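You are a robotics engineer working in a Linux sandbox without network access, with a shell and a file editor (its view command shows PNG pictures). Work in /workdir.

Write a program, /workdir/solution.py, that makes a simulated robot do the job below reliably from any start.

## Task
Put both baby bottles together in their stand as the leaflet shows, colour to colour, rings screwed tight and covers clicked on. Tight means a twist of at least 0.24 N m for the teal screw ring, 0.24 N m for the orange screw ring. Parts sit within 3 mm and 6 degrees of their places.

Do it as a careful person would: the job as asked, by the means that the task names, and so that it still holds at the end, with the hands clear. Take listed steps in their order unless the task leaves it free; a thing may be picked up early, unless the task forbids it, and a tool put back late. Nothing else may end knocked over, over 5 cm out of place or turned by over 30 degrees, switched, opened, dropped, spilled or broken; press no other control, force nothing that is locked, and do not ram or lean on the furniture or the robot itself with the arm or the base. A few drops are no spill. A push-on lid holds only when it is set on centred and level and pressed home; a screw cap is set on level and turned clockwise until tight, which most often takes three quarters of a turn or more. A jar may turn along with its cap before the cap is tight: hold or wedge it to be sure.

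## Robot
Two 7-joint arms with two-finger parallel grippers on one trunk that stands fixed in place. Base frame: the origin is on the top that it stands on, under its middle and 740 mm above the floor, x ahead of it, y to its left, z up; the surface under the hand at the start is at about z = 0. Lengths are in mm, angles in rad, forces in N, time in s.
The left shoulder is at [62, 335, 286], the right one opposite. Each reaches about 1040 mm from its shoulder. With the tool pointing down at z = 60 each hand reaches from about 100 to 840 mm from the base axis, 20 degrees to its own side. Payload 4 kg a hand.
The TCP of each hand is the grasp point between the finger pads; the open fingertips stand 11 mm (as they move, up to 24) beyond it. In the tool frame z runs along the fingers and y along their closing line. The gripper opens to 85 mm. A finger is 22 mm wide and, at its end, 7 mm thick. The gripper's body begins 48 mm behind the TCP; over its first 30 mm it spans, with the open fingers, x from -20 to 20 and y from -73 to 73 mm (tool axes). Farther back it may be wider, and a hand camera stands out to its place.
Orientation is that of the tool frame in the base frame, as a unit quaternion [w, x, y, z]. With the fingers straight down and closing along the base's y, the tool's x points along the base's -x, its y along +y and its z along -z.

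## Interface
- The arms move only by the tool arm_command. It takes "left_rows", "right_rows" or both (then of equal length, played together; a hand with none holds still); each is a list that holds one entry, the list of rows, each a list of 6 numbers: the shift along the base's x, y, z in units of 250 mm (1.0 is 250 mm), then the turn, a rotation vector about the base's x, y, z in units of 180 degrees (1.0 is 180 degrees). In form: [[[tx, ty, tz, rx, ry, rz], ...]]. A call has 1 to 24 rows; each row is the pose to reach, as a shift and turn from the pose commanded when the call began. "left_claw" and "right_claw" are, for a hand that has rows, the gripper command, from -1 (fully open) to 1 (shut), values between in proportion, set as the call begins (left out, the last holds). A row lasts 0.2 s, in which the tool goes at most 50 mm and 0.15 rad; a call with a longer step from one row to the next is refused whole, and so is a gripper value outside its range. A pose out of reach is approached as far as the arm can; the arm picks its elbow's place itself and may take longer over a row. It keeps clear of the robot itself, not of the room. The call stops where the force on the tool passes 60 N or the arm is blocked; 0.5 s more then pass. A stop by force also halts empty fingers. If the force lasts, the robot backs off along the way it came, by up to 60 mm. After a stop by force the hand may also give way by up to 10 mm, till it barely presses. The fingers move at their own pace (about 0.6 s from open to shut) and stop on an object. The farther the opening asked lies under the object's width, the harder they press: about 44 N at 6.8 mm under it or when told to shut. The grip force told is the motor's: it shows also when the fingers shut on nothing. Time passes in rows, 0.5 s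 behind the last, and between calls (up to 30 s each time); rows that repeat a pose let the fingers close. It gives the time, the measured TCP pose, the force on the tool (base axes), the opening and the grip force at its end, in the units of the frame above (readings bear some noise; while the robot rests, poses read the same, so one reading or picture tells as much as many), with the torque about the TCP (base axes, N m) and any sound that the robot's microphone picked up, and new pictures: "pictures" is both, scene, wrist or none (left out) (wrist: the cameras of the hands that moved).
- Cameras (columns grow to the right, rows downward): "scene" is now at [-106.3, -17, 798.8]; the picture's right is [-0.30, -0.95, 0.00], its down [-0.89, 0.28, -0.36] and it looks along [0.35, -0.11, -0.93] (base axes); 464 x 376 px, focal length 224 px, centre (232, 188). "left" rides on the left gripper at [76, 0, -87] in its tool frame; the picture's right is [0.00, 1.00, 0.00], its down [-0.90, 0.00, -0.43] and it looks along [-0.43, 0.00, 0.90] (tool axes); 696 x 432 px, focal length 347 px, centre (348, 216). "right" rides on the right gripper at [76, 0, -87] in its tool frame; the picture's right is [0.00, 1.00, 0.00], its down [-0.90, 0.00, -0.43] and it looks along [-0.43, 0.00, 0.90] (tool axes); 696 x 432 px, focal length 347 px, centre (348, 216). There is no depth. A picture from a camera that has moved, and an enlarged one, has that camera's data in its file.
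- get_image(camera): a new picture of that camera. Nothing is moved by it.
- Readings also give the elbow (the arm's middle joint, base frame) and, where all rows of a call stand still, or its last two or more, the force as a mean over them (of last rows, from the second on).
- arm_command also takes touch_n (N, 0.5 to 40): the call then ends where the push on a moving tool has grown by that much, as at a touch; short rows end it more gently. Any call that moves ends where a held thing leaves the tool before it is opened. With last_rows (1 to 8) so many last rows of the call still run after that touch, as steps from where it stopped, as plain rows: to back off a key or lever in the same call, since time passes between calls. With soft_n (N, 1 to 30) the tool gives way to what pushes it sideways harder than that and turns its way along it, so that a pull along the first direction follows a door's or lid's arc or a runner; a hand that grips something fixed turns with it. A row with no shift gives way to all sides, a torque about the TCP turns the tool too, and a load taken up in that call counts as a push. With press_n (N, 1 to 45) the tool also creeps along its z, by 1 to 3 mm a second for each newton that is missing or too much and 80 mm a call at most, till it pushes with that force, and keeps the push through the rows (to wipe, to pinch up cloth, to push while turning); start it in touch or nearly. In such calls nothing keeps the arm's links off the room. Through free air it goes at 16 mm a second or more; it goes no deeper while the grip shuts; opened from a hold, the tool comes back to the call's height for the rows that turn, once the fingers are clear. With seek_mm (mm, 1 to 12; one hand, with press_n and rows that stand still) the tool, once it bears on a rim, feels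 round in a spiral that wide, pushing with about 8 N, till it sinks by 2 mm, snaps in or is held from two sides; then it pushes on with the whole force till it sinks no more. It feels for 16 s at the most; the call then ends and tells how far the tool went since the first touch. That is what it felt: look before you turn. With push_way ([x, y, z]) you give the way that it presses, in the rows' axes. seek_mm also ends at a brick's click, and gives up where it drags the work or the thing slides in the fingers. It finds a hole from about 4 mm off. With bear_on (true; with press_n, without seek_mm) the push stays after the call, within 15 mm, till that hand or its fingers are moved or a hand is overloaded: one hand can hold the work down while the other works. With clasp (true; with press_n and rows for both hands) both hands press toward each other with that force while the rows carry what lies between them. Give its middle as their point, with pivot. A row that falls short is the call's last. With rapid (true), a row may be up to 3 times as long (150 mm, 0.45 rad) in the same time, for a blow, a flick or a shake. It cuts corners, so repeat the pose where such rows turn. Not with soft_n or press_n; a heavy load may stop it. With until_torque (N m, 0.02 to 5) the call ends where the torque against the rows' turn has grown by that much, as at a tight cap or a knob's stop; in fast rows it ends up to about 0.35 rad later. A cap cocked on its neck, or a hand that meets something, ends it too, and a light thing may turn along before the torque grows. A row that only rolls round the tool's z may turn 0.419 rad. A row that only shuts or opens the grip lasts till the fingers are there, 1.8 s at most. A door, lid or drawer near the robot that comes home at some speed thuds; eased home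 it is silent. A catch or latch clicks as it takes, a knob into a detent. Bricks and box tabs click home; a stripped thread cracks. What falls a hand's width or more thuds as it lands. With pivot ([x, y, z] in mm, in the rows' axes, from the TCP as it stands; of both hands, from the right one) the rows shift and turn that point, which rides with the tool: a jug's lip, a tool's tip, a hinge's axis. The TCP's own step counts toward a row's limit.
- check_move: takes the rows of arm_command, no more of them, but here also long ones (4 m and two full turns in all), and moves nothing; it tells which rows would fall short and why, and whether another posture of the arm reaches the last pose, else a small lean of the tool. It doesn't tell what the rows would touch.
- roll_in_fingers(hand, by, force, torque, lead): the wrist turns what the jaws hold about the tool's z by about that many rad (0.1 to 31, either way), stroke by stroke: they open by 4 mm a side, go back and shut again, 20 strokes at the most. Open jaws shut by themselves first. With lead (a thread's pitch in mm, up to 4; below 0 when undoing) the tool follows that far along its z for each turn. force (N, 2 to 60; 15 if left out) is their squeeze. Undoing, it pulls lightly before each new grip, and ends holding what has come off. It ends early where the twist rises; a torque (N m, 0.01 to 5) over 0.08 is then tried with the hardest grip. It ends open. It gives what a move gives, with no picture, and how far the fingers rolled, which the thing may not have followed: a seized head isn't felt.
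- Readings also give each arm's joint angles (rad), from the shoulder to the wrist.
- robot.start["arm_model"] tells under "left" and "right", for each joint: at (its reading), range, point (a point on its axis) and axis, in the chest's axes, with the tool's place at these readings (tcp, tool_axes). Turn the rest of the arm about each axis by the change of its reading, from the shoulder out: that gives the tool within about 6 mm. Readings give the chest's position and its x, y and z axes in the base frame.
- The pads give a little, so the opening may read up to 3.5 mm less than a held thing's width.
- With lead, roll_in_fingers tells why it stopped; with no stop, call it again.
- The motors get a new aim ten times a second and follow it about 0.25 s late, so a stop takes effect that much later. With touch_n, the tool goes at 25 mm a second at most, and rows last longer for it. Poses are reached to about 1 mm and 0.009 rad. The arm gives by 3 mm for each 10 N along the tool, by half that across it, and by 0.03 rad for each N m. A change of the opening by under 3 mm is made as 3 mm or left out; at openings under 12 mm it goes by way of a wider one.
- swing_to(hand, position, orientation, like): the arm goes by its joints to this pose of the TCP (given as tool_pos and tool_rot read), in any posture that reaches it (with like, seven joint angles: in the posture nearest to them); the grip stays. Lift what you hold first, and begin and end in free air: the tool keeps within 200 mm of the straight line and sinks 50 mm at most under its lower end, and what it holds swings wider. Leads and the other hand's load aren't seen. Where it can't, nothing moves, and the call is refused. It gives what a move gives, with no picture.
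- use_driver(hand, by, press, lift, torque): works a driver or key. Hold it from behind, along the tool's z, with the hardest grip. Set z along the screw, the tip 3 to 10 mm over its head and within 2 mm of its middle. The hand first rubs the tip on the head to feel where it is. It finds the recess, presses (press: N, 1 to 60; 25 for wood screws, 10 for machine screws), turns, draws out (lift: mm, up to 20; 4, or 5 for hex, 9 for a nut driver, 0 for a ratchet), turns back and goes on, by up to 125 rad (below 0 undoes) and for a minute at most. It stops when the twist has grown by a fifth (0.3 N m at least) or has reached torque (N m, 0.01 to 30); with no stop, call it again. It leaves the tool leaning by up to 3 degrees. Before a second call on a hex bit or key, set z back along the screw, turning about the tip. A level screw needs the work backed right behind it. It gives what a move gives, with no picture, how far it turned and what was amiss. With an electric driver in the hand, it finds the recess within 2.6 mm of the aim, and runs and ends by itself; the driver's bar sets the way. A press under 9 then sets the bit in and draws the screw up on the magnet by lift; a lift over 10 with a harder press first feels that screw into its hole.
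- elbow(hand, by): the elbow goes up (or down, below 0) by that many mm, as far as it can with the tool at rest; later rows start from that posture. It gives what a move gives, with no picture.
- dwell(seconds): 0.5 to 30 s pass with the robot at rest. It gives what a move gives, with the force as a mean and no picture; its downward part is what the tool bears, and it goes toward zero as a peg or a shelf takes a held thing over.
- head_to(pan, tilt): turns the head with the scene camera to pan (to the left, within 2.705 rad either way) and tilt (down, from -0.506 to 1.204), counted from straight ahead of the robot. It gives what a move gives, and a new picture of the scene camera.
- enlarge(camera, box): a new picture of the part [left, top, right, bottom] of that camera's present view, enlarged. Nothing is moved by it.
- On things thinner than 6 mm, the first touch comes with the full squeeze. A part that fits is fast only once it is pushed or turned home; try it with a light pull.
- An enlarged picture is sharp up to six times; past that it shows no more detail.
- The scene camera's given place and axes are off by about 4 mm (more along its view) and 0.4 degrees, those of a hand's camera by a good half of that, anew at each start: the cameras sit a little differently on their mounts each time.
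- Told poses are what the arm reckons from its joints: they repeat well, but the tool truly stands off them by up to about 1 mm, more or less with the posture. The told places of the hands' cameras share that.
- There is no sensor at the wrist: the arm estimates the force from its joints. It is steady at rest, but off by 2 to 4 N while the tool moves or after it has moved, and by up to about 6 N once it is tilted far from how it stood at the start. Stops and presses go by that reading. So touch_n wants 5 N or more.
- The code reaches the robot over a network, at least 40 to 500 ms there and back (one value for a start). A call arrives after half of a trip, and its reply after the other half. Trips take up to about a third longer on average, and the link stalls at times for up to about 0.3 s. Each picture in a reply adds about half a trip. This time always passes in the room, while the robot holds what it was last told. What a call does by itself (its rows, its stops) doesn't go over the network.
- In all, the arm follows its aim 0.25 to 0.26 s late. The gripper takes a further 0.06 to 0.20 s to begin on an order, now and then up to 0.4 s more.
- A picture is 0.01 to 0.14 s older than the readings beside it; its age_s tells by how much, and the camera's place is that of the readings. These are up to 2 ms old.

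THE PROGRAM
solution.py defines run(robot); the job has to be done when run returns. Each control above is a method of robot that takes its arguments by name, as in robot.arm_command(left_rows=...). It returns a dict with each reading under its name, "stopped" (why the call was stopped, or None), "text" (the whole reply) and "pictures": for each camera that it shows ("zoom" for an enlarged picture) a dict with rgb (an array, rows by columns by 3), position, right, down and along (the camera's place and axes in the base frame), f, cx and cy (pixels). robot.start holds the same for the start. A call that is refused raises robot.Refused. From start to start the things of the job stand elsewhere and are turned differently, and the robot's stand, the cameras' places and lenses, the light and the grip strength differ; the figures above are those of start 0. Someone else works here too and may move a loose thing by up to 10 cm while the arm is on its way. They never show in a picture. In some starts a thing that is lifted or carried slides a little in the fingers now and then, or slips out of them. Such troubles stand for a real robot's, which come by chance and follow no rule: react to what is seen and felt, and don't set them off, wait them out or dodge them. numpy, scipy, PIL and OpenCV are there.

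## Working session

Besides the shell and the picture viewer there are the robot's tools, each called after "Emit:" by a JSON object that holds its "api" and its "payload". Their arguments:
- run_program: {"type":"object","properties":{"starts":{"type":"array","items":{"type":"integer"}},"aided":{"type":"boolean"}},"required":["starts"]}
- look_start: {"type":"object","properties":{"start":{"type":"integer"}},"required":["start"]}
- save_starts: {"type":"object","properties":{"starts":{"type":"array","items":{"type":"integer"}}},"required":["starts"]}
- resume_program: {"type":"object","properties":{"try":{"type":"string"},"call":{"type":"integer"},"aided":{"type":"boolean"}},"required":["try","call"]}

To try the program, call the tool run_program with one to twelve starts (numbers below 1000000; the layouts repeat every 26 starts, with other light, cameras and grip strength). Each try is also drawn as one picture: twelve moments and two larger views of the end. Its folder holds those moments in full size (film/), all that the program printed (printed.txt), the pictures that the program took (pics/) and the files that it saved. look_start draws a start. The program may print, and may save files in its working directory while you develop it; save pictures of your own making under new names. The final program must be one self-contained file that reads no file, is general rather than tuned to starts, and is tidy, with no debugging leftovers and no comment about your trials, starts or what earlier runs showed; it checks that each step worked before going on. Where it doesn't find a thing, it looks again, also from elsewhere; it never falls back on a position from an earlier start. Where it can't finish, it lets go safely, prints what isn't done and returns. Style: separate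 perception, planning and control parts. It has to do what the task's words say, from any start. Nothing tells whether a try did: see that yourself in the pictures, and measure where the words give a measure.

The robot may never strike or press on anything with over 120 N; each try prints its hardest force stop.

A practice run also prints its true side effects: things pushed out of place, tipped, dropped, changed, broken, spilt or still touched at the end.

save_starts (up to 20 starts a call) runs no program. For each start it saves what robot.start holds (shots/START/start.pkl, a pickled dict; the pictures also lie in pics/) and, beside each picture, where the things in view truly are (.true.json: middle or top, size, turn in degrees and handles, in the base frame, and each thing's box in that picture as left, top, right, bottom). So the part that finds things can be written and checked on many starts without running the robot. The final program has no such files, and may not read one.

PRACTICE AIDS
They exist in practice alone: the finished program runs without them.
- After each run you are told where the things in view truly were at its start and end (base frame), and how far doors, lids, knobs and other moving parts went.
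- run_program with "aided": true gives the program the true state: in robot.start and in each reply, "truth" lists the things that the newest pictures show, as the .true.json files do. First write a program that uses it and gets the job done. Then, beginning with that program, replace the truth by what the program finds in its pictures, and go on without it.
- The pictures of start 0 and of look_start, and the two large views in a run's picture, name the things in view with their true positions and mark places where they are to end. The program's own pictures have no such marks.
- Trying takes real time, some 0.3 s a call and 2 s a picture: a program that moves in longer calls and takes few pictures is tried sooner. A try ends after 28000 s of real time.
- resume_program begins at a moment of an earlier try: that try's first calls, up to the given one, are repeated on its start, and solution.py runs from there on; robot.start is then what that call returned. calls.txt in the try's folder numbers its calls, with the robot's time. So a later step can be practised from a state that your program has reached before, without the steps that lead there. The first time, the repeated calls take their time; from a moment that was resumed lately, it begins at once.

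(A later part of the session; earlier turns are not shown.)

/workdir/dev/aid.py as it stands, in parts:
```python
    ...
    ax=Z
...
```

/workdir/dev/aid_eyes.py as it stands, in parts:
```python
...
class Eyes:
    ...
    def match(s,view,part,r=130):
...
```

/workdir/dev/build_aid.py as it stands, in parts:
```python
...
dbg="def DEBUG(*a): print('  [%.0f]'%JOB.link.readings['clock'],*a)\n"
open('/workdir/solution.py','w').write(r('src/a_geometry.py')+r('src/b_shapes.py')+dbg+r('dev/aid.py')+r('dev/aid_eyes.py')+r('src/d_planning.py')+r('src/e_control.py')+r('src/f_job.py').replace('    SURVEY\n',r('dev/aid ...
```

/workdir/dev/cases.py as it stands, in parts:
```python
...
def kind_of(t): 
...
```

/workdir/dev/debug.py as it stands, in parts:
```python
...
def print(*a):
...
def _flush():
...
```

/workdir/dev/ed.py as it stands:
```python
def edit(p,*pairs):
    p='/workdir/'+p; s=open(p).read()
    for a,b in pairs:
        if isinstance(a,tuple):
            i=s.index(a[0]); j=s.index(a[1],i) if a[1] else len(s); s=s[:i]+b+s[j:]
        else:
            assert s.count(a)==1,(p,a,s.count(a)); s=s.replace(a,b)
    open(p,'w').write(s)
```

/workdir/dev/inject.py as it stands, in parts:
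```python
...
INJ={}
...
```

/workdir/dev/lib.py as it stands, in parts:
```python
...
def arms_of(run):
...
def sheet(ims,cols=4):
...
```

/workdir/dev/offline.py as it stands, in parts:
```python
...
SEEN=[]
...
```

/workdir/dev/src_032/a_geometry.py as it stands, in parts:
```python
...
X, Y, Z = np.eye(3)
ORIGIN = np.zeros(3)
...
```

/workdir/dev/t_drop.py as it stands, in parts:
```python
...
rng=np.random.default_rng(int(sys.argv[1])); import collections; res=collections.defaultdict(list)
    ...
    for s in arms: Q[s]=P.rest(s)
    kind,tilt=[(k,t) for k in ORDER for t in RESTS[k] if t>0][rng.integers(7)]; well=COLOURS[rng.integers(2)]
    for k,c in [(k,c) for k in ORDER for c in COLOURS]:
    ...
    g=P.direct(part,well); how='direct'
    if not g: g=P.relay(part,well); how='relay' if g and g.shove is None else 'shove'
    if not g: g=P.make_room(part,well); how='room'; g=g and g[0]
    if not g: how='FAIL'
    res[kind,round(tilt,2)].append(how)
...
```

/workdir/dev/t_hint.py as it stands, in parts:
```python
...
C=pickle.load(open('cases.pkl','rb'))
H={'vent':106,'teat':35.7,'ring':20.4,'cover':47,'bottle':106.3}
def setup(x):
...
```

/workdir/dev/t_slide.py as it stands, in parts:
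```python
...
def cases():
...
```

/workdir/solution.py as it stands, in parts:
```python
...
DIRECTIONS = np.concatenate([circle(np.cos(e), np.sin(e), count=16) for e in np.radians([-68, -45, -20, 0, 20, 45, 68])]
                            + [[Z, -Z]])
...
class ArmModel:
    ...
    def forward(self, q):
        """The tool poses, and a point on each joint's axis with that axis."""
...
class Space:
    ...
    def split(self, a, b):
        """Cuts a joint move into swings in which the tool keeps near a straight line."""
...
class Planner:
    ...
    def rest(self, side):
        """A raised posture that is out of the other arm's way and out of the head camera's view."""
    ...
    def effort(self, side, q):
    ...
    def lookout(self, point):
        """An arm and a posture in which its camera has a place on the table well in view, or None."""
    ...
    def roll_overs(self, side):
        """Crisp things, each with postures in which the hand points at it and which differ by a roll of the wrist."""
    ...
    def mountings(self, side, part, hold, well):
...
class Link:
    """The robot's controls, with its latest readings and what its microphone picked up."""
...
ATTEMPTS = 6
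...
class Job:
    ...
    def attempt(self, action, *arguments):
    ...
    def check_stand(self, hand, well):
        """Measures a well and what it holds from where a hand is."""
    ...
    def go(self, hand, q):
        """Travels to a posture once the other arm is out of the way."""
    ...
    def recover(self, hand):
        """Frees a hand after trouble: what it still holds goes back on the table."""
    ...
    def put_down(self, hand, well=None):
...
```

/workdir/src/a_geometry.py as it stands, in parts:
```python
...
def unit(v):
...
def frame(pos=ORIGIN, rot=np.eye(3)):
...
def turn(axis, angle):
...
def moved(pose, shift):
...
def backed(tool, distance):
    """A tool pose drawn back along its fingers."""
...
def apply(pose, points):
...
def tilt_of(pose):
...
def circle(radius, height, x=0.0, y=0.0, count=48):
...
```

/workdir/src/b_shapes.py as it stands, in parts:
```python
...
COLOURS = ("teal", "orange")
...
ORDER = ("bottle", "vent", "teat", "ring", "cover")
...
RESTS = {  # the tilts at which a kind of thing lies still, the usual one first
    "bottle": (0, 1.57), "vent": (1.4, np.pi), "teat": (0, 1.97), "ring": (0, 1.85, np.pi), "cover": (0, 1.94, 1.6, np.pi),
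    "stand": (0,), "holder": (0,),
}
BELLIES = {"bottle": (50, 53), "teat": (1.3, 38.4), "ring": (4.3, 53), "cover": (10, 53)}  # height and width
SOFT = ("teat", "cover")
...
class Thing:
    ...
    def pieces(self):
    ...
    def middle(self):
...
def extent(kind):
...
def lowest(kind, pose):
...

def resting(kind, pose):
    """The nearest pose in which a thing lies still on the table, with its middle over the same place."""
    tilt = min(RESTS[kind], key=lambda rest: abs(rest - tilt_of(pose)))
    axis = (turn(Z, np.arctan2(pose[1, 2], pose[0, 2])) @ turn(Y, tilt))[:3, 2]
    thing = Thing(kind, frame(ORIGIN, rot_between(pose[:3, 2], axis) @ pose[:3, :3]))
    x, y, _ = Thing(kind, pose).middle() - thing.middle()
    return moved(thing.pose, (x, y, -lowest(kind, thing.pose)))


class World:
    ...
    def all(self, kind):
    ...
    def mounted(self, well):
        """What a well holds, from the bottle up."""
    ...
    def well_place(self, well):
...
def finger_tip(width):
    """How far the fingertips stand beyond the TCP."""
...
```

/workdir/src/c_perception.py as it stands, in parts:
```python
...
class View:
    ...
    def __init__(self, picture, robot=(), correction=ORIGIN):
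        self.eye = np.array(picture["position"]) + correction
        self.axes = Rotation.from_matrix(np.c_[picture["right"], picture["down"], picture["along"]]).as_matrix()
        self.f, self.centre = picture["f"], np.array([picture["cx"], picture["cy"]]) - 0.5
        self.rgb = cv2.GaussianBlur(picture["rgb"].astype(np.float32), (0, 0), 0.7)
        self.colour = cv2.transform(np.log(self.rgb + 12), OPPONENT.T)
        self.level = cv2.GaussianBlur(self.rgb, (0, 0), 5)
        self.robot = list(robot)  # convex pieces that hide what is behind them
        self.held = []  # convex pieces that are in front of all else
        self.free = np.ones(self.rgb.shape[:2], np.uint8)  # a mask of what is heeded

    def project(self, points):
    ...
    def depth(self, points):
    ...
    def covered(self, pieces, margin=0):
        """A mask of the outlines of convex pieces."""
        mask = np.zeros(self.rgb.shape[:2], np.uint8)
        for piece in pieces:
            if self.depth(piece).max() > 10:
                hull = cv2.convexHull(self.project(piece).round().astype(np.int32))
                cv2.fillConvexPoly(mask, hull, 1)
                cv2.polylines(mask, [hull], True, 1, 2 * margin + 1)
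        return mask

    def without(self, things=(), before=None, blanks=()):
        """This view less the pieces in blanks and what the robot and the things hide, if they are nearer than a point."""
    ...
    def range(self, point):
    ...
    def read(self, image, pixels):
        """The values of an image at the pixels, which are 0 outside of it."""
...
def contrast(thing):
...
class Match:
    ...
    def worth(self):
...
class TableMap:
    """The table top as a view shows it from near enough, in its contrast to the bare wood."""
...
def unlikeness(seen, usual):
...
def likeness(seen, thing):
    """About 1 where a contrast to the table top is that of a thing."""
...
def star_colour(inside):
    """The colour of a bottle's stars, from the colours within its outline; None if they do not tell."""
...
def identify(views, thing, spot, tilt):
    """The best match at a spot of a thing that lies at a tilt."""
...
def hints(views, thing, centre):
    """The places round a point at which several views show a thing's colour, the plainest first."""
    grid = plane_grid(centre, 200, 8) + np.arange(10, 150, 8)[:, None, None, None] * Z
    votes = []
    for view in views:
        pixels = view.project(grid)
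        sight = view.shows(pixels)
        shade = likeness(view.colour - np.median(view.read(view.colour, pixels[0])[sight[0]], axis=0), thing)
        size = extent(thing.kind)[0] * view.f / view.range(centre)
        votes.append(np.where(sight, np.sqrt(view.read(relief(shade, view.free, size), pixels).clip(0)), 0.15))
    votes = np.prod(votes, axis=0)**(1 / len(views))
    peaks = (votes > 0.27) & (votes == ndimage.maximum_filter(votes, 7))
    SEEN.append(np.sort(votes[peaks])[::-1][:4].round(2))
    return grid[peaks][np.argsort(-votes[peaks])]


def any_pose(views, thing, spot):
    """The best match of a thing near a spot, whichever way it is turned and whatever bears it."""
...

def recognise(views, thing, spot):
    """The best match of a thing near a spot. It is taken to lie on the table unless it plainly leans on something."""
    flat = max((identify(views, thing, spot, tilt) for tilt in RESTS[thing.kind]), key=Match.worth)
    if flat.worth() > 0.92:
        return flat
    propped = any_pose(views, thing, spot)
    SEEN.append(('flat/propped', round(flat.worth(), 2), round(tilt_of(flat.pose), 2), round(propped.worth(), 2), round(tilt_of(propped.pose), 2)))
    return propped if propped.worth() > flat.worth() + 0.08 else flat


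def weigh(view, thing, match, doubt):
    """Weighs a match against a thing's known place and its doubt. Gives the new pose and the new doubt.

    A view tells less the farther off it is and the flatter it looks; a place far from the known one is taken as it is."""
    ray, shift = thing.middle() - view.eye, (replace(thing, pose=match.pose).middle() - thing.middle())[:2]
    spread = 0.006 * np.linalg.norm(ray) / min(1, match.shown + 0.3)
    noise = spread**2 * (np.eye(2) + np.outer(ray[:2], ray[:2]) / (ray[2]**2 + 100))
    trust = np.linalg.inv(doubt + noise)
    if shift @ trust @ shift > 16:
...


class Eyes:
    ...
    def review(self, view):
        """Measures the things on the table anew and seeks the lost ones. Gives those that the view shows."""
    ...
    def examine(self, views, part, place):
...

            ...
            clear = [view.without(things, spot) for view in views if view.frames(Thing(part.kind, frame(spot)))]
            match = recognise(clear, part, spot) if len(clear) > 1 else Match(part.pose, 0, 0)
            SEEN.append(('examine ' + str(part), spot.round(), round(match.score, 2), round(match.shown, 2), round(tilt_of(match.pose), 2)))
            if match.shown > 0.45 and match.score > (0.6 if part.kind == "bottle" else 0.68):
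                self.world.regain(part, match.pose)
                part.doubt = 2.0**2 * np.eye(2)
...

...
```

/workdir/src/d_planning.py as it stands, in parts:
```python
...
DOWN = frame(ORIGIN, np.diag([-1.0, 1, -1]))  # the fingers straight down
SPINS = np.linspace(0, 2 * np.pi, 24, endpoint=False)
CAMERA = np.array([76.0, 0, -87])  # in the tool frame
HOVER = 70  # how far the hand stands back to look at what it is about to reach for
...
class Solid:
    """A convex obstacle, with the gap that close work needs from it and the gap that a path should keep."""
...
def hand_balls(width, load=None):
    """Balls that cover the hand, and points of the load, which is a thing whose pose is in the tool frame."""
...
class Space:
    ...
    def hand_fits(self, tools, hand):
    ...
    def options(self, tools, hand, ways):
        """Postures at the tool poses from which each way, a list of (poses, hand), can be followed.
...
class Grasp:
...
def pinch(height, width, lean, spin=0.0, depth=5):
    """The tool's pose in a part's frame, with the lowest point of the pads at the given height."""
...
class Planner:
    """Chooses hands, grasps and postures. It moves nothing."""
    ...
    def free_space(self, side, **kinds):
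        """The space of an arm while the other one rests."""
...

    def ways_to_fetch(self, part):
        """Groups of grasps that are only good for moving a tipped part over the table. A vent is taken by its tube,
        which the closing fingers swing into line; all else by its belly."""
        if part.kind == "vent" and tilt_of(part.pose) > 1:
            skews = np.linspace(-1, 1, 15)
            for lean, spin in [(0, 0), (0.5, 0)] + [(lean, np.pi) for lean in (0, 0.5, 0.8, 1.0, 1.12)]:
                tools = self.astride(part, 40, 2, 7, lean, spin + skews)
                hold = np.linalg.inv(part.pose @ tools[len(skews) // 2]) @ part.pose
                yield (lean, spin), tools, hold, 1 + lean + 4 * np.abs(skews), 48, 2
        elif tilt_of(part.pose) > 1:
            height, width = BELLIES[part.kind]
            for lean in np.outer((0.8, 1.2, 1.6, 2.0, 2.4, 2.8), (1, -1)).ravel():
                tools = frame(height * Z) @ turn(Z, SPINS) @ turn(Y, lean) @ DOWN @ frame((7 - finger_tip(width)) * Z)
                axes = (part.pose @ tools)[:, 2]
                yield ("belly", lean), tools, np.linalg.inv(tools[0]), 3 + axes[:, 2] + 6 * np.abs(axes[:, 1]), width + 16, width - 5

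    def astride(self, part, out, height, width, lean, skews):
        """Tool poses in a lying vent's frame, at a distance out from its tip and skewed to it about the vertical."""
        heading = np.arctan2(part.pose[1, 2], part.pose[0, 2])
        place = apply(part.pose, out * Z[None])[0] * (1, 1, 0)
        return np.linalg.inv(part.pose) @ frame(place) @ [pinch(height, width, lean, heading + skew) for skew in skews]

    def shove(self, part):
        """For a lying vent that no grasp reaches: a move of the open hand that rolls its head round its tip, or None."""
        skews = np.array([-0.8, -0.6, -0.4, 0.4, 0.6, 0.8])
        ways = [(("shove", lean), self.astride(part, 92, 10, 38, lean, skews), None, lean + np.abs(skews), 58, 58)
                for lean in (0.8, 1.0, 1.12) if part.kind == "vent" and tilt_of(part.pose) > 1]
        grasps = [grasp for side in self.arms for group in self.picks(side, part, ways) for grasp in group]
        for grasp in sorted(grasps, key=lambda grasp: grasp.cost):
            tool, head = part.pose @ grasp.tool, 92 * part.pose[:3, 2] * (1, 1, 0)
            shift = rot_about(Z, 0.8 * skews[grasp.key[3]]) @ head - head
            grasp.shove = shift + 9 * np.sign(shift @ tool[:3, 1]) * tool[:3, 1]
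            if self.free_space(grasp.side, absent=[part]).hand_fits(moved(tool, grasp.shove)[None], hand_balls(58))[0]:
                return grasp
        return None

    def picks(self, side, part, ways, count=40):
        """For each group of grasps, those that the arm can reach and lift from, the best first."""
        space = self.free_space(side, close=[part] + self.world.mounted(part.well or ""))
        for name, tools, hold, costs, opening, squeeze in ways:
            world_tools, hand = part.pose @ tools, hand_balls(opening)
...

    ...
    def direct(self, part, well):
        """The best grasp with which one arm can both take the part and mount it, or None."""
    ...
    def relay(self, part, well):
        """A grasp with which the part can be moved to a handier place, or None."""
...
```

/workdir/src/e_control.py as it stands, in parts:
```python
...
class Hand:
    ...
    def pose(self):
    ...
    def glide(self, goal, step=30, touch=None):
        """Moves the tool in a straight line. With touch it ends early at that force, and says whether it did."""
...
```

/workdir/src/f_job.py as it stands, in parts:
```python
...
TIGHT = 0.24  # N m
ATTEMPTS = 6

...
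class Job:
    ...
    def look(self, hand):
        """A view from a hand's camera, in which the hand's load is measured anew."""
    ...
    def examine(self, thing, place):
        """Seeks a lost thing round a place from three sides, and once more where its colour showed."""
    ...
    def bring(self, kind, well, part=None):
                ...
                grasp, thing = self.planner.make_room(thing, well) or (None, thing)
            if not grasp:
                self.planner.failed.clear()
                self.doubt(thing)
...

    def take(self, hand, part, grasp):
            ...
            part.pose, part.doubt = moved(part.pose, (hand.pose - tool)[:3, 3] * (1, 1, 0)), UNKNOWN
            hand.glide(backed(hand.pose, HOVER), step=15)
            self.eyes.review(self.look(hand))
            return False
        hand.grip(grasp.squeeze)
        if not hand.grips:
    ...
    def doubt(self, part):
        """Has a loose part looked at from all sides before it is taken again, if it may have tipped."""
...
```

```bash
cd /workdir/dev; cat > /tmp/e7.py <<'E'
from ed import edit
edit('src/b_shapes.py',('BELLIES = {"bottle": (50, 53), "teat": (1.3, 38.4), "ring": (4.3, 53), "cover": (10, 53)}  # height and width',
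'BELLIES = {"bottle": (50, 53), "vent": (50, 7), "teat": (1.3, 38.4), "ring": (4.3, 53), "cover": (10, 53)}  # height, width'))
edit('src/d_planning.py',
(("    def ways_to_fetch(self","    def picks(self"),'''    def ways_to_fetch(self, part):
        """Groups of grasps that are only good for moving a tipped part over the table. A lying vent is taken by its
        tube, which the closing fingers swing into line; all else by its belly."""
        if part.kind == "vent" and abs(tilt_of(part.pose) - RESTS["vent"][0]) < 0.02:
            skews, heading = np.linspace(-1, 1, 15), np.arctan2(part.pose[1, 2], part.pose[0, 2])
            tube = np.linalg.inv(part.pose) @ frame(apply(part.pose, 40 * Z[None])[0] * (1, 1, 0))
            for lean, spin in [(0, 0), (0.5, 0)] + [(lean, np.pi) for lean in (0, 0.5, 0.8, 1.0, 1.12)]:
                tools = tube @ [pinch(2, 7, lean, heading + spin + skew) for skew in skews]
                yield (lean, spin), tools, np.linalg.inv(tools[len(skews) // 2]), 1 + lean + 4 * np.abs(skews), 48, 2
        elif tilt_of(part.pose) > 0.1:
            height, width = BELLIES[part.kind]
            for lean in np.outer((0.8, 1.2, 1.6, 2.0, 2.4, 2.8), (1, -1)).ravel():
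                tools = frame(height * Z) @ turn(Z, SPINS) @ turn(Y, lean) @ DOWN @ frame((7 - finger_tip(width)) * Z)
                axes = (part.pose @ tools)[:, 2]
                yield ("belly", lean), tools, np.linalg.inv(tools[0]), 3 + axes[:, 2] + 6 * np.abs(axes[:, 1]), width + 16, width - 5

    def pushes(self, part):
        """The shifts of a part over the table by which it meets nothing, with their costs, the best first."""
        points, found = np.concatenate(part.pieces())[::4], []
        solids = self.free_space("left", absent=[part]).solids[1:]
        for shift in circle(45, 0, count=12):
            swept = points + np.linspace(0, 1, 5)[:, None, None] * shift
            gaps = np.min([solid.gaps(swept, np.zeros(len(points))) for solid in solids], axis=0)
            end = part.middle() + shift
            reach = min(np.linalg.norm((end - arm.shoulder)[:2]) for arm in self.arms.values())
            if gaps.min() > min(2, gaps[0] - 1) and all(end @ normal < offset - 40 for normal, offset, _ in self.world.edges):
                found.append((abs(reach - 450) / 20 - min(gaps[-1], 50) / 15 + self.rng.random(), shift))
        return sorted(found, key=lambda option: option[0])

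    def nudge(self, part):
        """For a part that no grasp reaches: a push with the shut fingers toward a handier place, or None."""
        spins, leans = (grid.ravel() for grid in np.meshgrid(SPINS, (0, 0.5, 0.9, 1.1)))
        pokes = np.array([pinch(max(3, part.middle()[2] - 10), 0, lean, spin) for spin, lean in zip(spins, leans)])
        hand, points = hand_balls(0), np.concatenate(part.pieces()) - part.middle()
        for _, shift in self.pushes(part):
            way, found = unit(shift), []
            behind = (points[np.abs(points @ np.cross(way, Z)) < 15] @ way).min(initial=-10) - 18
            tools, stroke = frame((part.middle() + behind * way) * (1, 1, 0)) @ pokes, shift + 10 * way
            for side in self.arms:
                fits = np.all([self.free_space(side).hand_fits(backed(tools, back), hand) for back in (0, 20, 45)], axis=0)
                index, cost, (hover, _) = self.free_space(side, absent=[part]).options(
                    tools, hand, [[(backed(tools, HOVER), hand)], [(moved(tools, stroke), hand)]])
                found += [Grasp(side, np.linalg.inv(part.pose) @ tools[i], None, 0, 0, q, cost=c + leans[i],
                                key=(part, side, tuple(shift), i), shove=stroke) for i, c, q in zip(index, cost, hover) if fits[i]]
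            if found := [grasp for grasp in found if grasp.key not in self.failed]:
                return min(found, key=lambda grasp: grasp.cost)
        return None

'''),
("                return grasp\n        return self.shove(part)","                return grasp\n        return None"),
)
edit('src/f_job.py',
("ATTEMPTS = 6","ATTEMPTS = 8"),
("""            if not grasp:
                self.planner.failed.clear()""","""            if not grasp and not (grasp := self.planner.nudge(thing)):
                self.planner.failed.clear()"""),
("""            hand.glide(backed(hand.pose, HOVER), step=15)
            self.eyes.review(self.look(hand))
            return False""","""            hand.glide(backed(hand.pose, HOVER), step=15)
            self.doubt(part)
            self.eyes.review(self.look(hand))
            return False"""),
)
E
PYTHONPATH=. python3 /tmp/e7.py
python3 - <<'E'
s=open('t_drop.py').read()
s=s.replace("how='relay' if g and g.shove is None else 'shove'","how='relay'").replace("    if not g: how='FAIL'","    if not g: g=P.nudge(part); how='nudge'\n    if not g: how='FAIL'").replace("[rng.integers(7)]","[rng.integers(9)]")
open('t_drop.py','w').write(s)
E
cat > t_nudge.py <<'E'
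from t_hint import *
for i in map(int,sys.argv[1:]):
    x=C[i]; ds,w,e,views,thing=setup(x); A=arms_of(x['run']); Q=dict(ds[0]['Q']); P=Planner(A,w,lambda s:Q[s])
    w.lost=[thing]; SEEN.clear(); e.examine(views,thing,x['p'])
    if thing in w.lost: print(i,'not found',SEEN); continue
    well=thing.colour or [c for c in COLOURS if not any(t.kind==thing.kind for t in w.mounted(c))][0]
    t0=time.time(); g=P.direct(thing,well); t1=time.time(); r=P.relay(thing,well); t2=time.time(); n=P.nudge(thing); t3=time.time()
    print(i,thing,'t%.0f'%np.degrees(tilt_of(thing.pose)),thing.middle().round(),'direct',g and (g.side,g.key[2],round(g.cost,1)),'relay',r and (r.side,r.key[2],round(r.cost,1)),'nudge',n and (n.side,n.shove.round(),round(n.cost,1)),'%.0f %.0f %.0f s'%(t1-t0,t2-t1,t3-t2),flush=True)
E
export OMP_NUM_THREADS=1; python3 t_nudge.py 6 7 9 13 19 27 30 33 > /tmp/a.txt 2>&1 & python3 t_nudge.py 35 40 45 46 52 53 54 55 2>&1; wait; cat /tmp/a.txt
```

```text
35 vent t80 [86. 17. 17.] direct None relay None nudge ('right', array([ 27., -48.,   0.]), np.float64(2.8)) 0 1 1 s
40 orange cover t111 [734. 123.  23.] direct None relay None nudge ('right', array([28., 48.,  0.]), np.float64(2.8)) 1 1 1 s
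45 orange ring t24 [ 576. -116.  139.] direct ('right', 0, np.float64(1.0)) relay ('right', 0, np.float64(0.8)) nudge None 1 4 0 s
46 orange bottle t112 [472.  48.  38.] direct ('left', 1.5, np.float64(5.6)) relay ('left', ('belly', np.float64(1.6)), np.float64(2.9)) nudge ('right', array([-55.,   0.,   0.]), np.float64(1.8)) 1 3 0 s
52 teat t113 [  97. -229.   12.] direct ('left', 1.5, np.float64(7.2)) relay ('left', 1.5, np.float64(5.4)) nudge ('right', array([-27.,  48.,   0.]), np.float64(2.7)) 1 2 1 s
53 orange ring t180 [ 477. -151.    9.] direct None relay ('right', ('belly', np.float64(2.8)), np.float64(2.7)) nudge ('left', array([-27.,  48.,   0.]), np.float64(0.0)) 0 4 1 s
54 orange ring t179 [ 283. -144.  127.] direct ('right', 1.5, np.float64(7.5)) relay ('left', ('belly', np.float64(-2.8)), np.float64(2.9)) nudge None 1 7 0 s
55 vent t180 [90. 79. 25.] direct None relay ('left', ('belly', np.float64(2.4)), np.float64(3.2)) nudge ('right', array([ -0., -55.,   0.]), np.float64(1.5)) 0 4 0 s
6 orange ring t180 [522.  50.   9.] direct None relay ('right', ('belly', np.float64(2.8)), np.float64(2.7)) nudge ('right', array([-48., -27.,   0.]), np.float64(0.0)) 1 4 1 s
7 orange ring t158 [396.  -0.  18.] direct None relay ('right', ('belly', np.float64(-2.8)), np.float64(3.0)) nudge ('right', array([ 27., -48.,   0.]), np.float64(0.0)) 0 3 1 s
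9 orange ring t158 [394.   1.  18.] direct None relay ('right', ('belly', np.float64(-2.8)), np.float64(3.0)) nudge ('right', array([ 27., -48.,   0.]), np.float64(0.0)) 0 3 1 s
13 orange ring t180 [ 752. -199.    9.] direct None relay ('right', ('belly', np.float64(-2.8)), np.float64(2.7)) nudge ('right', array([-55.,   0.,   0.]), np.float64(0.5)) 0 2 0 s
numpy/_core/fromnumeric.py:3860: RuntimeWarning: Mean of empty slice.
  return _methods._mean(a, axis=axis, dtype=dtype,
numpy/_core/_methods.py:136: RuntimeWarning: invalid value encountered in divide
  ret = um.true_divide(
19 not found [array([], dtype=float32)]
27 orange bottle t115 [ 550. -108.   37.] direct ('right', 1.5, np.float64(7.1)) relay ('right', 1.5, np.float64(5.7)) nudge None 1 3 0 s
30 teat t15 [103. 116.  19.] direct ('right', 0, np.float64(2.0)) relay ('right', 0, np.float64(1.3)) nudge ('right', array([-28., -48.,   0.]), np.float64(2.0)) 2 6 1 s
33 teal cover t114 [312.  13.  24.] direct ('right', 1.5, np.float64(9.0)) relay ('left', ('belly', np.float64(1.6)), np.float64(3.7)) nudge ('right', array([ 48., -28.,   0.]), np.float64(0.0)) 1 4 1 s
```

```bash
cd /workdir/dev; cat > t_tmp.py <<'E'
from t_hint import *
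ims=[]
for i in (19,40):
    x=C[i]; ds,w,e,views,thing=setup(x)
    alike=[p for t in w.things if t.kind=='leaflet' or t.kind=='bottle' or likeness(contrast(t),thing)>0.3 for p in t.pieces()]
    for d,v in zip(ds,views):
        f=v.without(blanks=alike).free; im=(d['rgb'][...,::-1]*(0.45+0.75*f[...,None])).clip(0,255).astype(np.uint8); ims.append(cv2.resize(im,(522,324)))
sheet(ims,3)
E
python3 t_tmp.py
```

```text
(no output)
```

View /workdir/view/v.png

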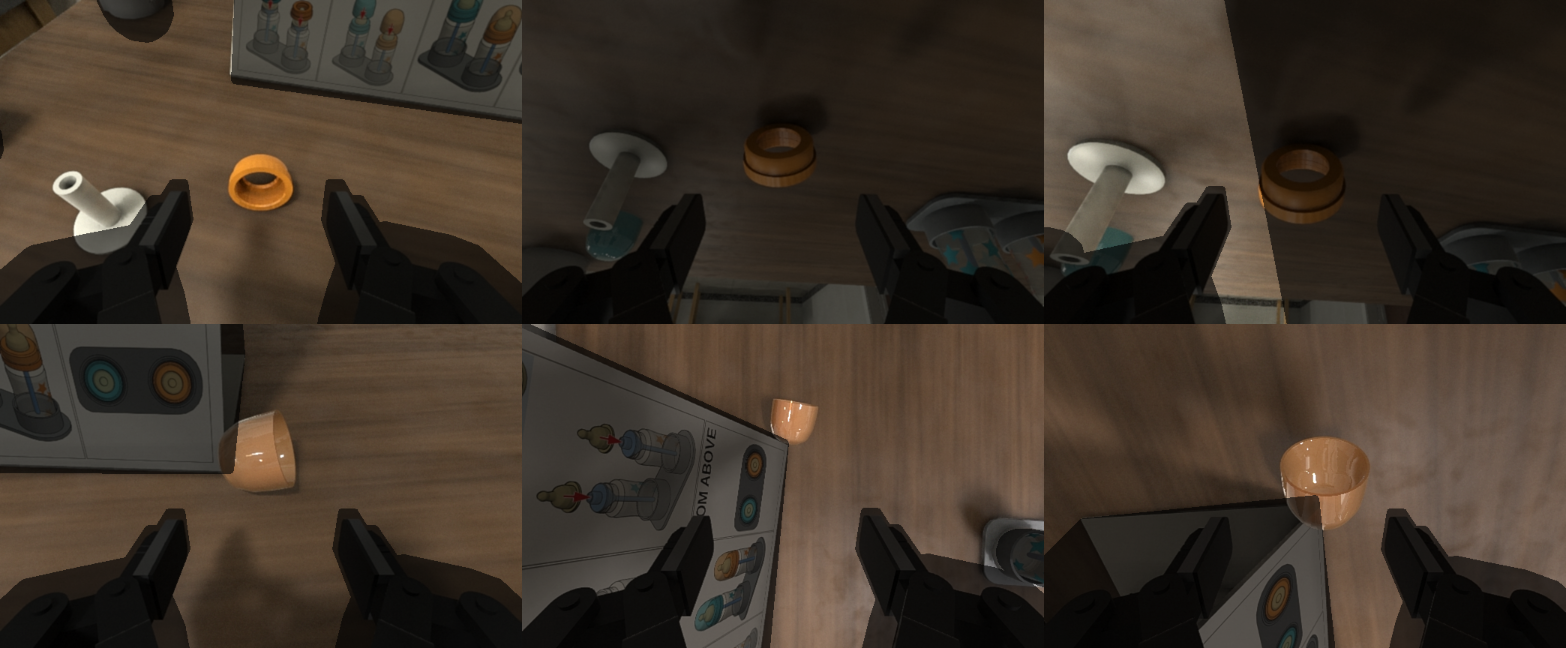

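```bash
cd /workdir/dev; cat > /tmp/e8.py <<'E'
from ed import edit
edit('src/c_perception.py',
("""            if self.depth(piece).max() > 10:
                hull = cv2.convexHull(self.project(piece).round().astype(np.int32))
""","""            ahead = self.depth(piece) - 10
            front, back, share = piece[ahead > 0, None], piece[ahead <= 0], ahead[ahead > 0, None, None]
            if len(front):
                cut = front + (back - front) * share / (share - ahead[ahead <= 0, None])
                hull = cv2.convexHull(self.project(np.r_[front[:, 0], cut.reshape(-1, 3)]).round().astype(np.int32))
"""),
("""        shade = likeness(view.colour - np.median(view.read(view.colour, pixels[0])[sight[0]], axis=0), thing)
""","""        wood = np.median(view.read(view.colour, pixels[0])[sight[0]], axis=0) if sight[0].any() else ORIGIN
        shade = likeness(view.colour - wood, thing)
"""))
E
PYTHONPATH=. python3 /tmp/e8.py; export OMP_NUM_THREADS=1; python3 t_same.py /workdir/src > /tmp/b2.txt;  python3 t_same.py /workdir/dev/src_032 > /tmp/a.txt; diff /tmp/a.txt /tmp/b2.txt | cut -c1-170
cat > t_exam.py <<'E'
from t_hint import *
for i in list(range(len(C)))[int(sys.argv[1])::2]:
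    x=C[i]; ds,w,e,views,thing=setup(x); w.lost=[thing]; SEEN.clear(); t0=time.time(); e.examine(views,thing,x['p'])
    c=thing.pose[:3,3]+thing.pose[:3,2]*H[x['kind']]/2; er=np.linalg.norm(c-x['p']); dt=abs(np.degrees(tilt_of(thing.pose))-x['tilt'])
    if thing in w.lost or er>3.5 or dt>4: print(i,x['kind'],x['tilt'],'LOST' if thing in w.lost else 'e%.0f dt%.0f'%(er,dt),str(SEEN[1:]).replace('np.float64','').replace('np.float32','')[:200],'%.0fs'%(time.time()-t0),flush=True)
    # negative: a kind that is not there (or is known)
    k,c=[(k,c) for k in ORDER for c in COLOURS][(i*7)%10]
    w.things=[t for t in w.things if t is not thing]+([thing] if thing not in w.lost else [])
    if thing in w.lost or any(kind_of(t)[0]==k and not any(o.kind==k and np.linalg.norm(o.middle()-t['centre'])<45 for o in w.things) for d in ds for t in d['truth']): continue
    n=Thing(k,frame(x['p']),None if k in('vent','teat') else c); w.lost=[n]; SEEN.clear(); e.examine(views,n,x['p'])
    S=[s for s in SEEN if isinstance(s,tuple) and s[0].startswith('examine')]
    if n not in w.lost or any(s[2]>0.55 and s[3]>0.4 for s in S): print(i,'NEG',n,'ACCEPTED' if n not in w.lost else '',[(float(s[2]),float(s[3])) for s in S],flush=True)
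E
python3 t_exam.py 0 > /tmp/a.txt 2>&1 & python3 t_exam.py 1 2>&1; wait; cat /tmp/a.txt
```

```text
5 teat 0 LOST [] 0s
7 NEG orange cover ACCEPTED [(0.22, 0.92), (0.77, 1.0)]
19 ring 104 LOST [('flat/propped', (0.66), 1.85, (0.71), 1.79), ('examine orange ring', array([360.,  24.,  26.]), (0.66), (1.0), 1.85), ('flat/propped', (0.1), 1.85, (0.23), 1.83), ('examine orange ring', array([344. 33s
27 bottle 119 e5 dt4 [('flat/propped', (0.78), 1.57, (0.89), 2.0), ('examine orange bottle', array([530., -96.,  26.]), (0.89), (0.79), 2.0)] 11s
33 NEG orange bottle ACCEPTED [(0.62, 0.42), (0.67, 0.46)]
37 bottle 90 e4 dt0 [('flat/propped', (0.66), 1.57, (0.7), 1.48), ('examine teal bottle', array([511., -25.,  18.]), (0.66), (0.9), 1.57)] 11s
49 NEG vent ACCEPTED [(0.7, 0.76)]
59 ring 180 e7 dt165 [('flat/propped', (0.24), 1.85, (0.73), 0.26), ('examine teal ring', array([500., 104., 146.]), (0.73), (0.98), 0.26)] 14s
Still running in the background as job /tmp/bash_jobs.1000/05c2d6bccc78 (pid 9739).
```

```bash
cat /tmp/a.txt | cut -c1-260; tail -3 /tmp/bash_jobs.1000/05c2d6bccc78/stdout | cut -c1-100
```

```text
0 NEG teal bottle ACCEPTED [(0.61, 0.55)]
4 teat 0 LOST [('flat/propped', (0.56), 1.97, (0.6), 2.65), ('examine teat', array([387.,  -2.,  10.]), (0.66), (0.49), 1.97), ('flat/propped', (0.33), 1.97, (0.58), 2.61), ('examine teat', array([419.,  46.,  90.] 19s
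28 bottle 112 e12 dt22 [('flat/propped', (0.68), 1.57, (0.72), 1.87), ('examine orange bottle', array([562., -48.,  42.]), (0.68), (0.82), 1.57)] 12s
50 NEG teal bottle ACCEPTED [(0.64, 0.73)]
4 teat 0 LOST [('flat/propped', (0.56), 1.97, (0.6), 2.65), ('examine teat', array([387.,  -2.,  10.
28 bottle 112 e12 dt22 [('flat/propped', (0.68), 1.57, (0.72), 1.87), ('examine orange bottle', arra
50 NEG teal bottle ACCEPTED [(0.64, 0.73)]
```

```bash
cd /workdir/dev; cat > t_exam2.py <<'E'
from t_hint import *
import lib
def feats(w,views,part):
    out=[]
    for v in views:
        c=v.without(w.things,part.middle()); m=(c.covered(part.pieces())&c.free)>0
        if m.sum()<30: continue
        ins=c.colour[m]; wood=TableMap(v,w.table,w.things).wood
        out.append((round(float(unlikeness(np.median(ins,axis=0)-wood,contrast(part))),1),star_colour(ins) if part.kind=='bottle' else ''))
    pts=np.concatenate(part.pieces())[::4]; pts=np.r_[pts,(pts+part.middle())/2]
    gap=min((Solid(p,rot=t.pose[:3,:3]).gaps(pts[None],np.zeros(len(pts)))[0],t.kind) for t in w.things for p in t.pieces())
    return out,'gap %.0f %s low %.0f'%(*gap,lowest(part.kind,part.pose))
for a in sys.argv[1:]:
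    i=int(a.rstrip('n')); x=C[i]; ds,w,e,views,thing=setup(x); w.lost=[thing]; SEEN.clear(); things=list(w.things); e.examine(views,thing,x['p'])
    if thing in w.lost: continue
    if a[-1]=='n':
        k,c=[(k,c) for k in ORDER for c in COLOURS][(i*7)%10]; thing=Thing(k,frame(x['p']),None if k in('vent','teat') else c); w.lost=[thing]; things=list(w.things); SEEN.clear(); e.examine(views,thing,x['p'])
    w.things=things
    print(a,thing,thing.middle().round(),SEEN[0][:2],*feats(w,views,thing),flush=True)
E
export OMP_NUM_THREADS=1; python3 t_exam2.py 7n 33n 49n 0 7 27 28 31 32 37 40 45 52 > /tmp/a.txt 2>&1 & python3 t_exam2.py 0n 50n 3 11 33 38 42 46 47 49 35 53 55 48 2>&1; wait; cat /tmp/a.txt
```

```text
0n teal bottle [ 863. -159.   27.] [0.63 0.53] [(1.2, None), (1.3, None), (0.9, None)] gap -15 leaflet low -0
50n teal bottle [550. -30.  49.] [0.45 0.45] [(0.9, None), (1.8, None), (1.7, None)] gap -19 leaflet low 0
3 teat [393.   3.  17.] [0.4  0.33] [(0.6, ''), (3.6, '')] gap 92 cover low -0
11 teat [ 665. -214.   12.] [0.77] [(0.7, ''), (1.1, ''), (0.5, '')] gap 19 ring low -0
33 teal cover [312.  13.  24.] [0.86 0.27] [(0.7, ''), (0.9, ''), (0.8, '')] gap 45 leaflet low 1
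38 teal bottle [503. -21.  27.] [0.79 0.38] [(1.2, 'teal'), (1.4, 'teal'), (0.5, 'teal')] gap 8 teat low -0
42 teal bottle [ 658. -266.   27.] [0.81 0.6 ] [(0.3, 'teal'), (0.5, 'teal'), (1.1, 'teal')] gap 32 vent low -0
46 orange bottle [472.  48.  38.] [0.67 0.47] [(1.3, 'orange'), (0.4, 'orange'), (0.4, 'orange')] gap 0 bottle low 1
47 teal bottle [597. -33.  27.] [0.78 0.36] [(1.4, 'teal'), (0.4, 'teal'), (0.5, 'teal')] gap 8 stand low -0
49 orange bottle [148. 120.  58.] [0.64 0.63] [(1.2, 'orange'), (0.5, None), (0.4, None)] gap 127 stand low 0
35 vent [86. 17. 17.] [0.78 0.41] [(0.6, ''), (0.7, ''), (0.7, '')] gap 102 holder low 0
53 orange ring [ 477. -151.    9.] [0.6  0.28] [(0.5, ''), (1.2, ''), (1.0, '')] gap 46 leaflet low 0
55 vent [90. 79. 25.] [0.78 0.34] [(0.4, ''), (0.8, ''), (0.4, '')] gap 25 holder low -0
48 orange cover [ 607. -112.   29.] [0.81 0.36] [(0.4, ''), (2.7, ''), (0.9, '')] gap 45 stand low 0
7n orange cover [404.   1.  23.] [0.44 0.41] [(2.4, ''), (6.9, ''), (6.6, '')] gap -6 ring low -0
33n orange bottle [285. 140.  48.] [0.45 0.34] [(2.1, None), (2.0, None), (1.6, None)] gap -26 leaflet low -4
49n vent [102. -53.  71.] [0.28 0.28] [(1.6, ''), (1.6, '')] gap -0 ring low -3
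0 teat [741.  76.  12.] [0.77 0.29] [(0.2, ''), (0.3, ''), (0.5, '')] gap 45 stand low -0
7 orange ring [396.  -0.  18.] [0.66 0.47] [(0.4, ''), (0.3, ''), (0.6, '')] gap 83 cover low 1
27 orange bottle [ 550. -108.   37.] [0.82 0.33] [(1.3, 'orange'), (1.4, 'orange'), (1.1, 'orange')] gap 1 stand low -2
28 orange bottle [593. -67.  27.] [0.74 0.61] [(1.4, 'orange'), (1.1, None), (0.2, 'orange')] gap -19 bottle low 0
31 orange bottle [330.  24.  27.] [0.83 0.36] [(0.5, 'orange'), (0.8, 'orange'), (0.3, 'orange')] gap 7 cover low 0
32 teal cover [301. -43.  29.] [0.64] [(0.5, ''), (0.2, ''), (0.4, '')] gap 11 holder low 0
37 teal bottle [502. -41.  27.] [0.74 0.43] [(1.4, 'teal'), (0.5, 'teal'), (0.6, 'teal')] gap 9 bottle low 0
40 orange cover [734. 123.  23.] [0.93 0.38] [(0.8, ''), (0.9, ''), (1.3, '')] gap 0 leaflet low -0
45 orange ring [ 576. -116.  139.] [0.65 0.28] [(0.2, ''), (0.6, ''), (0.2, '')] gap -3 teat low 118
52 teat [  97. -229.   12.] [0.75 0.27] [(0.6, ''), (0.5, ''), (0.6, '')] gap 79 ring low 0
```

```bash
cd /workdir/dev; cat > /tmp/e9.py <<'E'
from ed import edit
edit('src/b_shapes.py',("def resting(kind, pose):",'''def overlap(thing, others):
    """About how deep a thing reaches into any of the others."""
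    points = np.concatenate(thing.pieces())[::4]
    points, depths = np.r_[points, (points + thing.middle()) / 2], [0]
    for other in others:
        normals = other.pose[:3, :3] @ DIRECTIONS.T
        depths += [((piece @ normals).max(axis=0) - points @ normals).min(axis=1).max() for piece in other.pieces()]
    return max(depths)


def resting(kind, pose):'''))
edit('src/c_perception.py',
(("def recognise(views","def weigh("),'''def recognise(views, thing, spot, others):
    """The best match of a thing near a spot. It is taken to lie on the table unless it plainly leans on something."""
    def possible(match, solid):
        return match if overlap(replace(thing, pose=match.pose), solid) < 8 else Match(match.pose, 0, 0)

    flat = max((possible(identify(views, thing, spot, tilt), others) for tilt in RESTS[thing.kind]), key=Match.worth)
    if flat.worth() > 0.92:
        return flat
    propped = possible(any_pose(views, thing, spot), [other for other in others if other.kind != "stand"])
    SEEN.append(('flat/propped', round(flat.worth(), 2), round(tilt_of(flat.pose), 2), round(propped.worth(), 2), round(tilt_of(propped.pose), 2)))
    return propped if propped.worth() > flat.worth() + 0.08 else flat


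def has_colour(view, thing, table):
    """Whether what a view shows within a thing's outline has its colour."""
    inside = view.colour[(view.covered(thing.pieces()) & view.free) > 0]
    if len(inside) < 30:
        return False
    if thing.kind == "bottle":
        return star_colour(inside) == thing.colour
    return unlikeness(np.median(inside, axis=0) - TableMap(view, table, ()).wood, contrast(thing)) < 1.3


'''),
("""            match = recognise(clear, part, spot) if len(clear) > 1 else Match(part.pose, 0, 0)
""","""            match = recognise(clear, part, spot, things) if len(clear) > 1 else Match(part.pose, 0, 0)
"""),
("""            if match.shown > 0.45 and match.score > (0.6 if part.kind == "bottle" else 0.68):
""","""            found = replace(part, pose=match.pose)
            if match.shown > 0.45 and match.score > 0.6 and any(has_colour(view, found, self.world.table) for view in clear):
"""))
E
PYTHONPATH=. python3 /tmp/e9.py
cat > drops.py <<'E'
# short drop-and-recover harness (dev only; after inject.py)
class Stop(BaseException): pass
class Virtual(BaseException): pass
_mount,_call=Job.mount,Link.call
def call(self,control,**k):
    if self.readings['clock']>CAP and not INJ.get('over'): INJ['over']=1; raise Stop()
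    return _call(self,control,**k)
def mount(self,hand,well):
    part=hand.load
    if part.kind in('bottle','vent'): return _mount(self,hand,well)
    tools,costs,looks=self.planner.mountings(hand.side,part,hand.hold,well)
    if not len(tools): return False
    self.go(hand,looks[np.argmin(costs+self.planner.effort(hand.side,looks))]); self.check_stand(hand,well)
    c=part.pose[:3,3]+part.pose[:3,2]*extent(part.kind)[2]/2
    t=min(self.link.readings['truth'],key=lambda t:np.linalg.norm(c-t['centre']))
    print('RESULT',part,'err',(t['centre']-c).round(),'tilt',t['tilt'],'belief %.0f'%np.degrees(tilt_of(part.pose)),'[%.0f]'%self.link.readings['clock'])
    self.put_down(hand); raise Virtual()
def assemble(self):
    rng=INJ['rng']; INJ['plan']={'bottle':int(rng.integers(2))} if rng.random()<PBOTTLE else {}
    steps=[('bottle',c) for c in COLOURS]; rest=[(k,c) for k in KINDS for c in COLOURS]; rest=list(dict.fromkeys(rest[i] for i in rng.permutation(len(rest))))
    for kind,well in steps+rest:
        if kind!='bottle': INJ['plan']={kind:0}; INJ['seen']={}
        for n in range(ATTEMPTS):
            try: ok=self.attempt(self.step,kind,well)
            except Virtual: ok=True
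            if ok: break
            self.world.upset=True
            for hand in self.hands.values(): self.recover(hand)
            if self.vain_searches>1: print('RESULT vain',kind); return
        else:
            print('RESULT gave up',kind,well)
            if kind=='bottle': return
def run(robot):
    try: Job(robot).run()
    except Stop: _flush(); print('Not done: cap')
Job.mount,Job.assemble,Link.call=mount,assemble,call
E
cat > build_drops.sh <<'E'
# usage: build_drops.sh SEED "kinds" CAP PBOTTLE
cd /workdir; (cat src/[a-f]_*.py dev/debug.py; echo "SEED,NDROP,KINDS,CAP,PBOTTLE=$1,0,'$2'.split(),$3,$4"; cat dev/inject.py dev/drops.py) > solution.py; python3 -m pyflakes solution.py 2>/dev/null; python3 -c "import solution"
E
sed -i 's/INJECT"/INJECT|RESULT"/' sum.sh; sh build_drops.sh 1 "ring ring ring teat teat cover cover vent" 800 0.4
export OMP_NUM_THREADS=1; python3 t_exam2.py 28 19 0n > /tmp/a.txt 2>&1 & cat > t_tmp.py <<'E'
exec(open('/workdir/dev/offline.py').read())
for n in (3,12):
  st,arms,w,Q,P=setup(n)
  for s in arms: Q[s]=P.rest(s)
  for p in (w.well_place('teal'),np.array([880.,0,0]),np.array([100.,0,0])):
    eyes=[]; t0=time.time()
    for k in range(3):
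        l=P.lookout(p,eyes); Q[l[0]]=l[1]; Q[P.other(l[0])]=P.rest(P.other(l[0])); eyes.append(apply(arms[l[0]].forward(l[1])[0][0],CAMERA[None])[0]); print(l[0][0],unit(eyes[-1]-p).round(2),end=' ')
    print('%.1fs'%(time.time()-t0),[ (s,len(P.roll_overs(s))) for s in arms])
E
python3 t_tmp.py; wait; cat /tmp/a.txt
```

```text
r [-0.21  0.06  0.98] r [-0.   -0.63  0.78] l [-0.16  0.6   0.78] 0.7s [('left', 4), ('right', 4)]
r [-0.62 -0.    0.78] r [-0.16 -0.61  0.78] l [-0.22  0.06  0.97] 0.3s [('left', 4), ('right', 4)]
r [-0.06  0.21  0.98] r [0.6  0.16 0.78] l [ 0.31 -0.54  0.78] 0.9s [('left', 4), ('right', 4)]
r [-0.16 -0.16  0.98] l [-0.44  0.44  0.78] r [ 0.31 -0.54  0.78] 0.6s [('left', 4), ('right', 4)]
r [-0.22 -0.06  0.97] l [-0.44  0.44  0.78] r [-0.16 -0.61  0.78] 0.3s [('left', 4), ('right', 4)]
l [ 0.06 -0.21  0.98] l [0.6  0.16 0.78] r [-0.06  0.21  0.98] 0.9s [('left', 4), ('right', 4)]
19 orange ring [359.  31.  25.] [0.76 0.42] [(0.5, ''), (0.2, ''), (0.3, '')] gap 45 leaflet low -0
0n teal bottle [742.  76.  69.] [0.63 0.53] [(1.7, None), (0.8, 'orange'), (1.8, 'teal')] gap -1 teat low 11
```

```bash
cd /workdir/dev; cat > /tmp/e9.py <<'E'
from ed import edit
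edit('src/c_perception.py',
(("def has_colour(","def weigh("),'''def has_colour(views, thing, table):
    """Whether what the views show within a thing's outline has its colour."""
    insides = [(view, view.colour[(view.covered(thing.pieces()) & view.free) > 0]) for view in views]
    insides = [(view, inside) for view, inside in insides if len(inside) > 30]
    if thing.kind == "bottle":
        return {star_colour(inside) for _, inside in insides} - {None} == {thing.colour}
    return any(unlikeness(np.median(inside, axis=0) - TableMap(view, table, ()).wood, contrast(thing)) < 1.3
               for view, inside in insides)


'''),
("""            found = replace(part, pose=match.pose)
            if match.shown > 0.45 and match.score > 0.6 and any(has_colour(view, found, self.world.table) for view in clear):
""","""            if match.shown > 0.45 and match.score > 0.6 and has_colour(clear, replace(part, pose=match.pose), self.world.table):
"""))
E
PYTHONPATH=. python3 /tmp/e9.py; sh build_drops.sh 1 "ring ring ring teat teat cover cover vent" 800 0.4; OMP_NUM_THREADS=1 python3 t_exam2.py 49 11
```

```text
49 orange bottle [148. 120.  58.] [0.64 0.63] [(1.2, 'orange'), (0.5, None), (0.4, None)] gap 127 stand low 0
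11 teat [ 665. -214.   12.] [0.77] [(0.7, ''), (1.1, ''), (0.5, '')] gap 19 ring low -0
```

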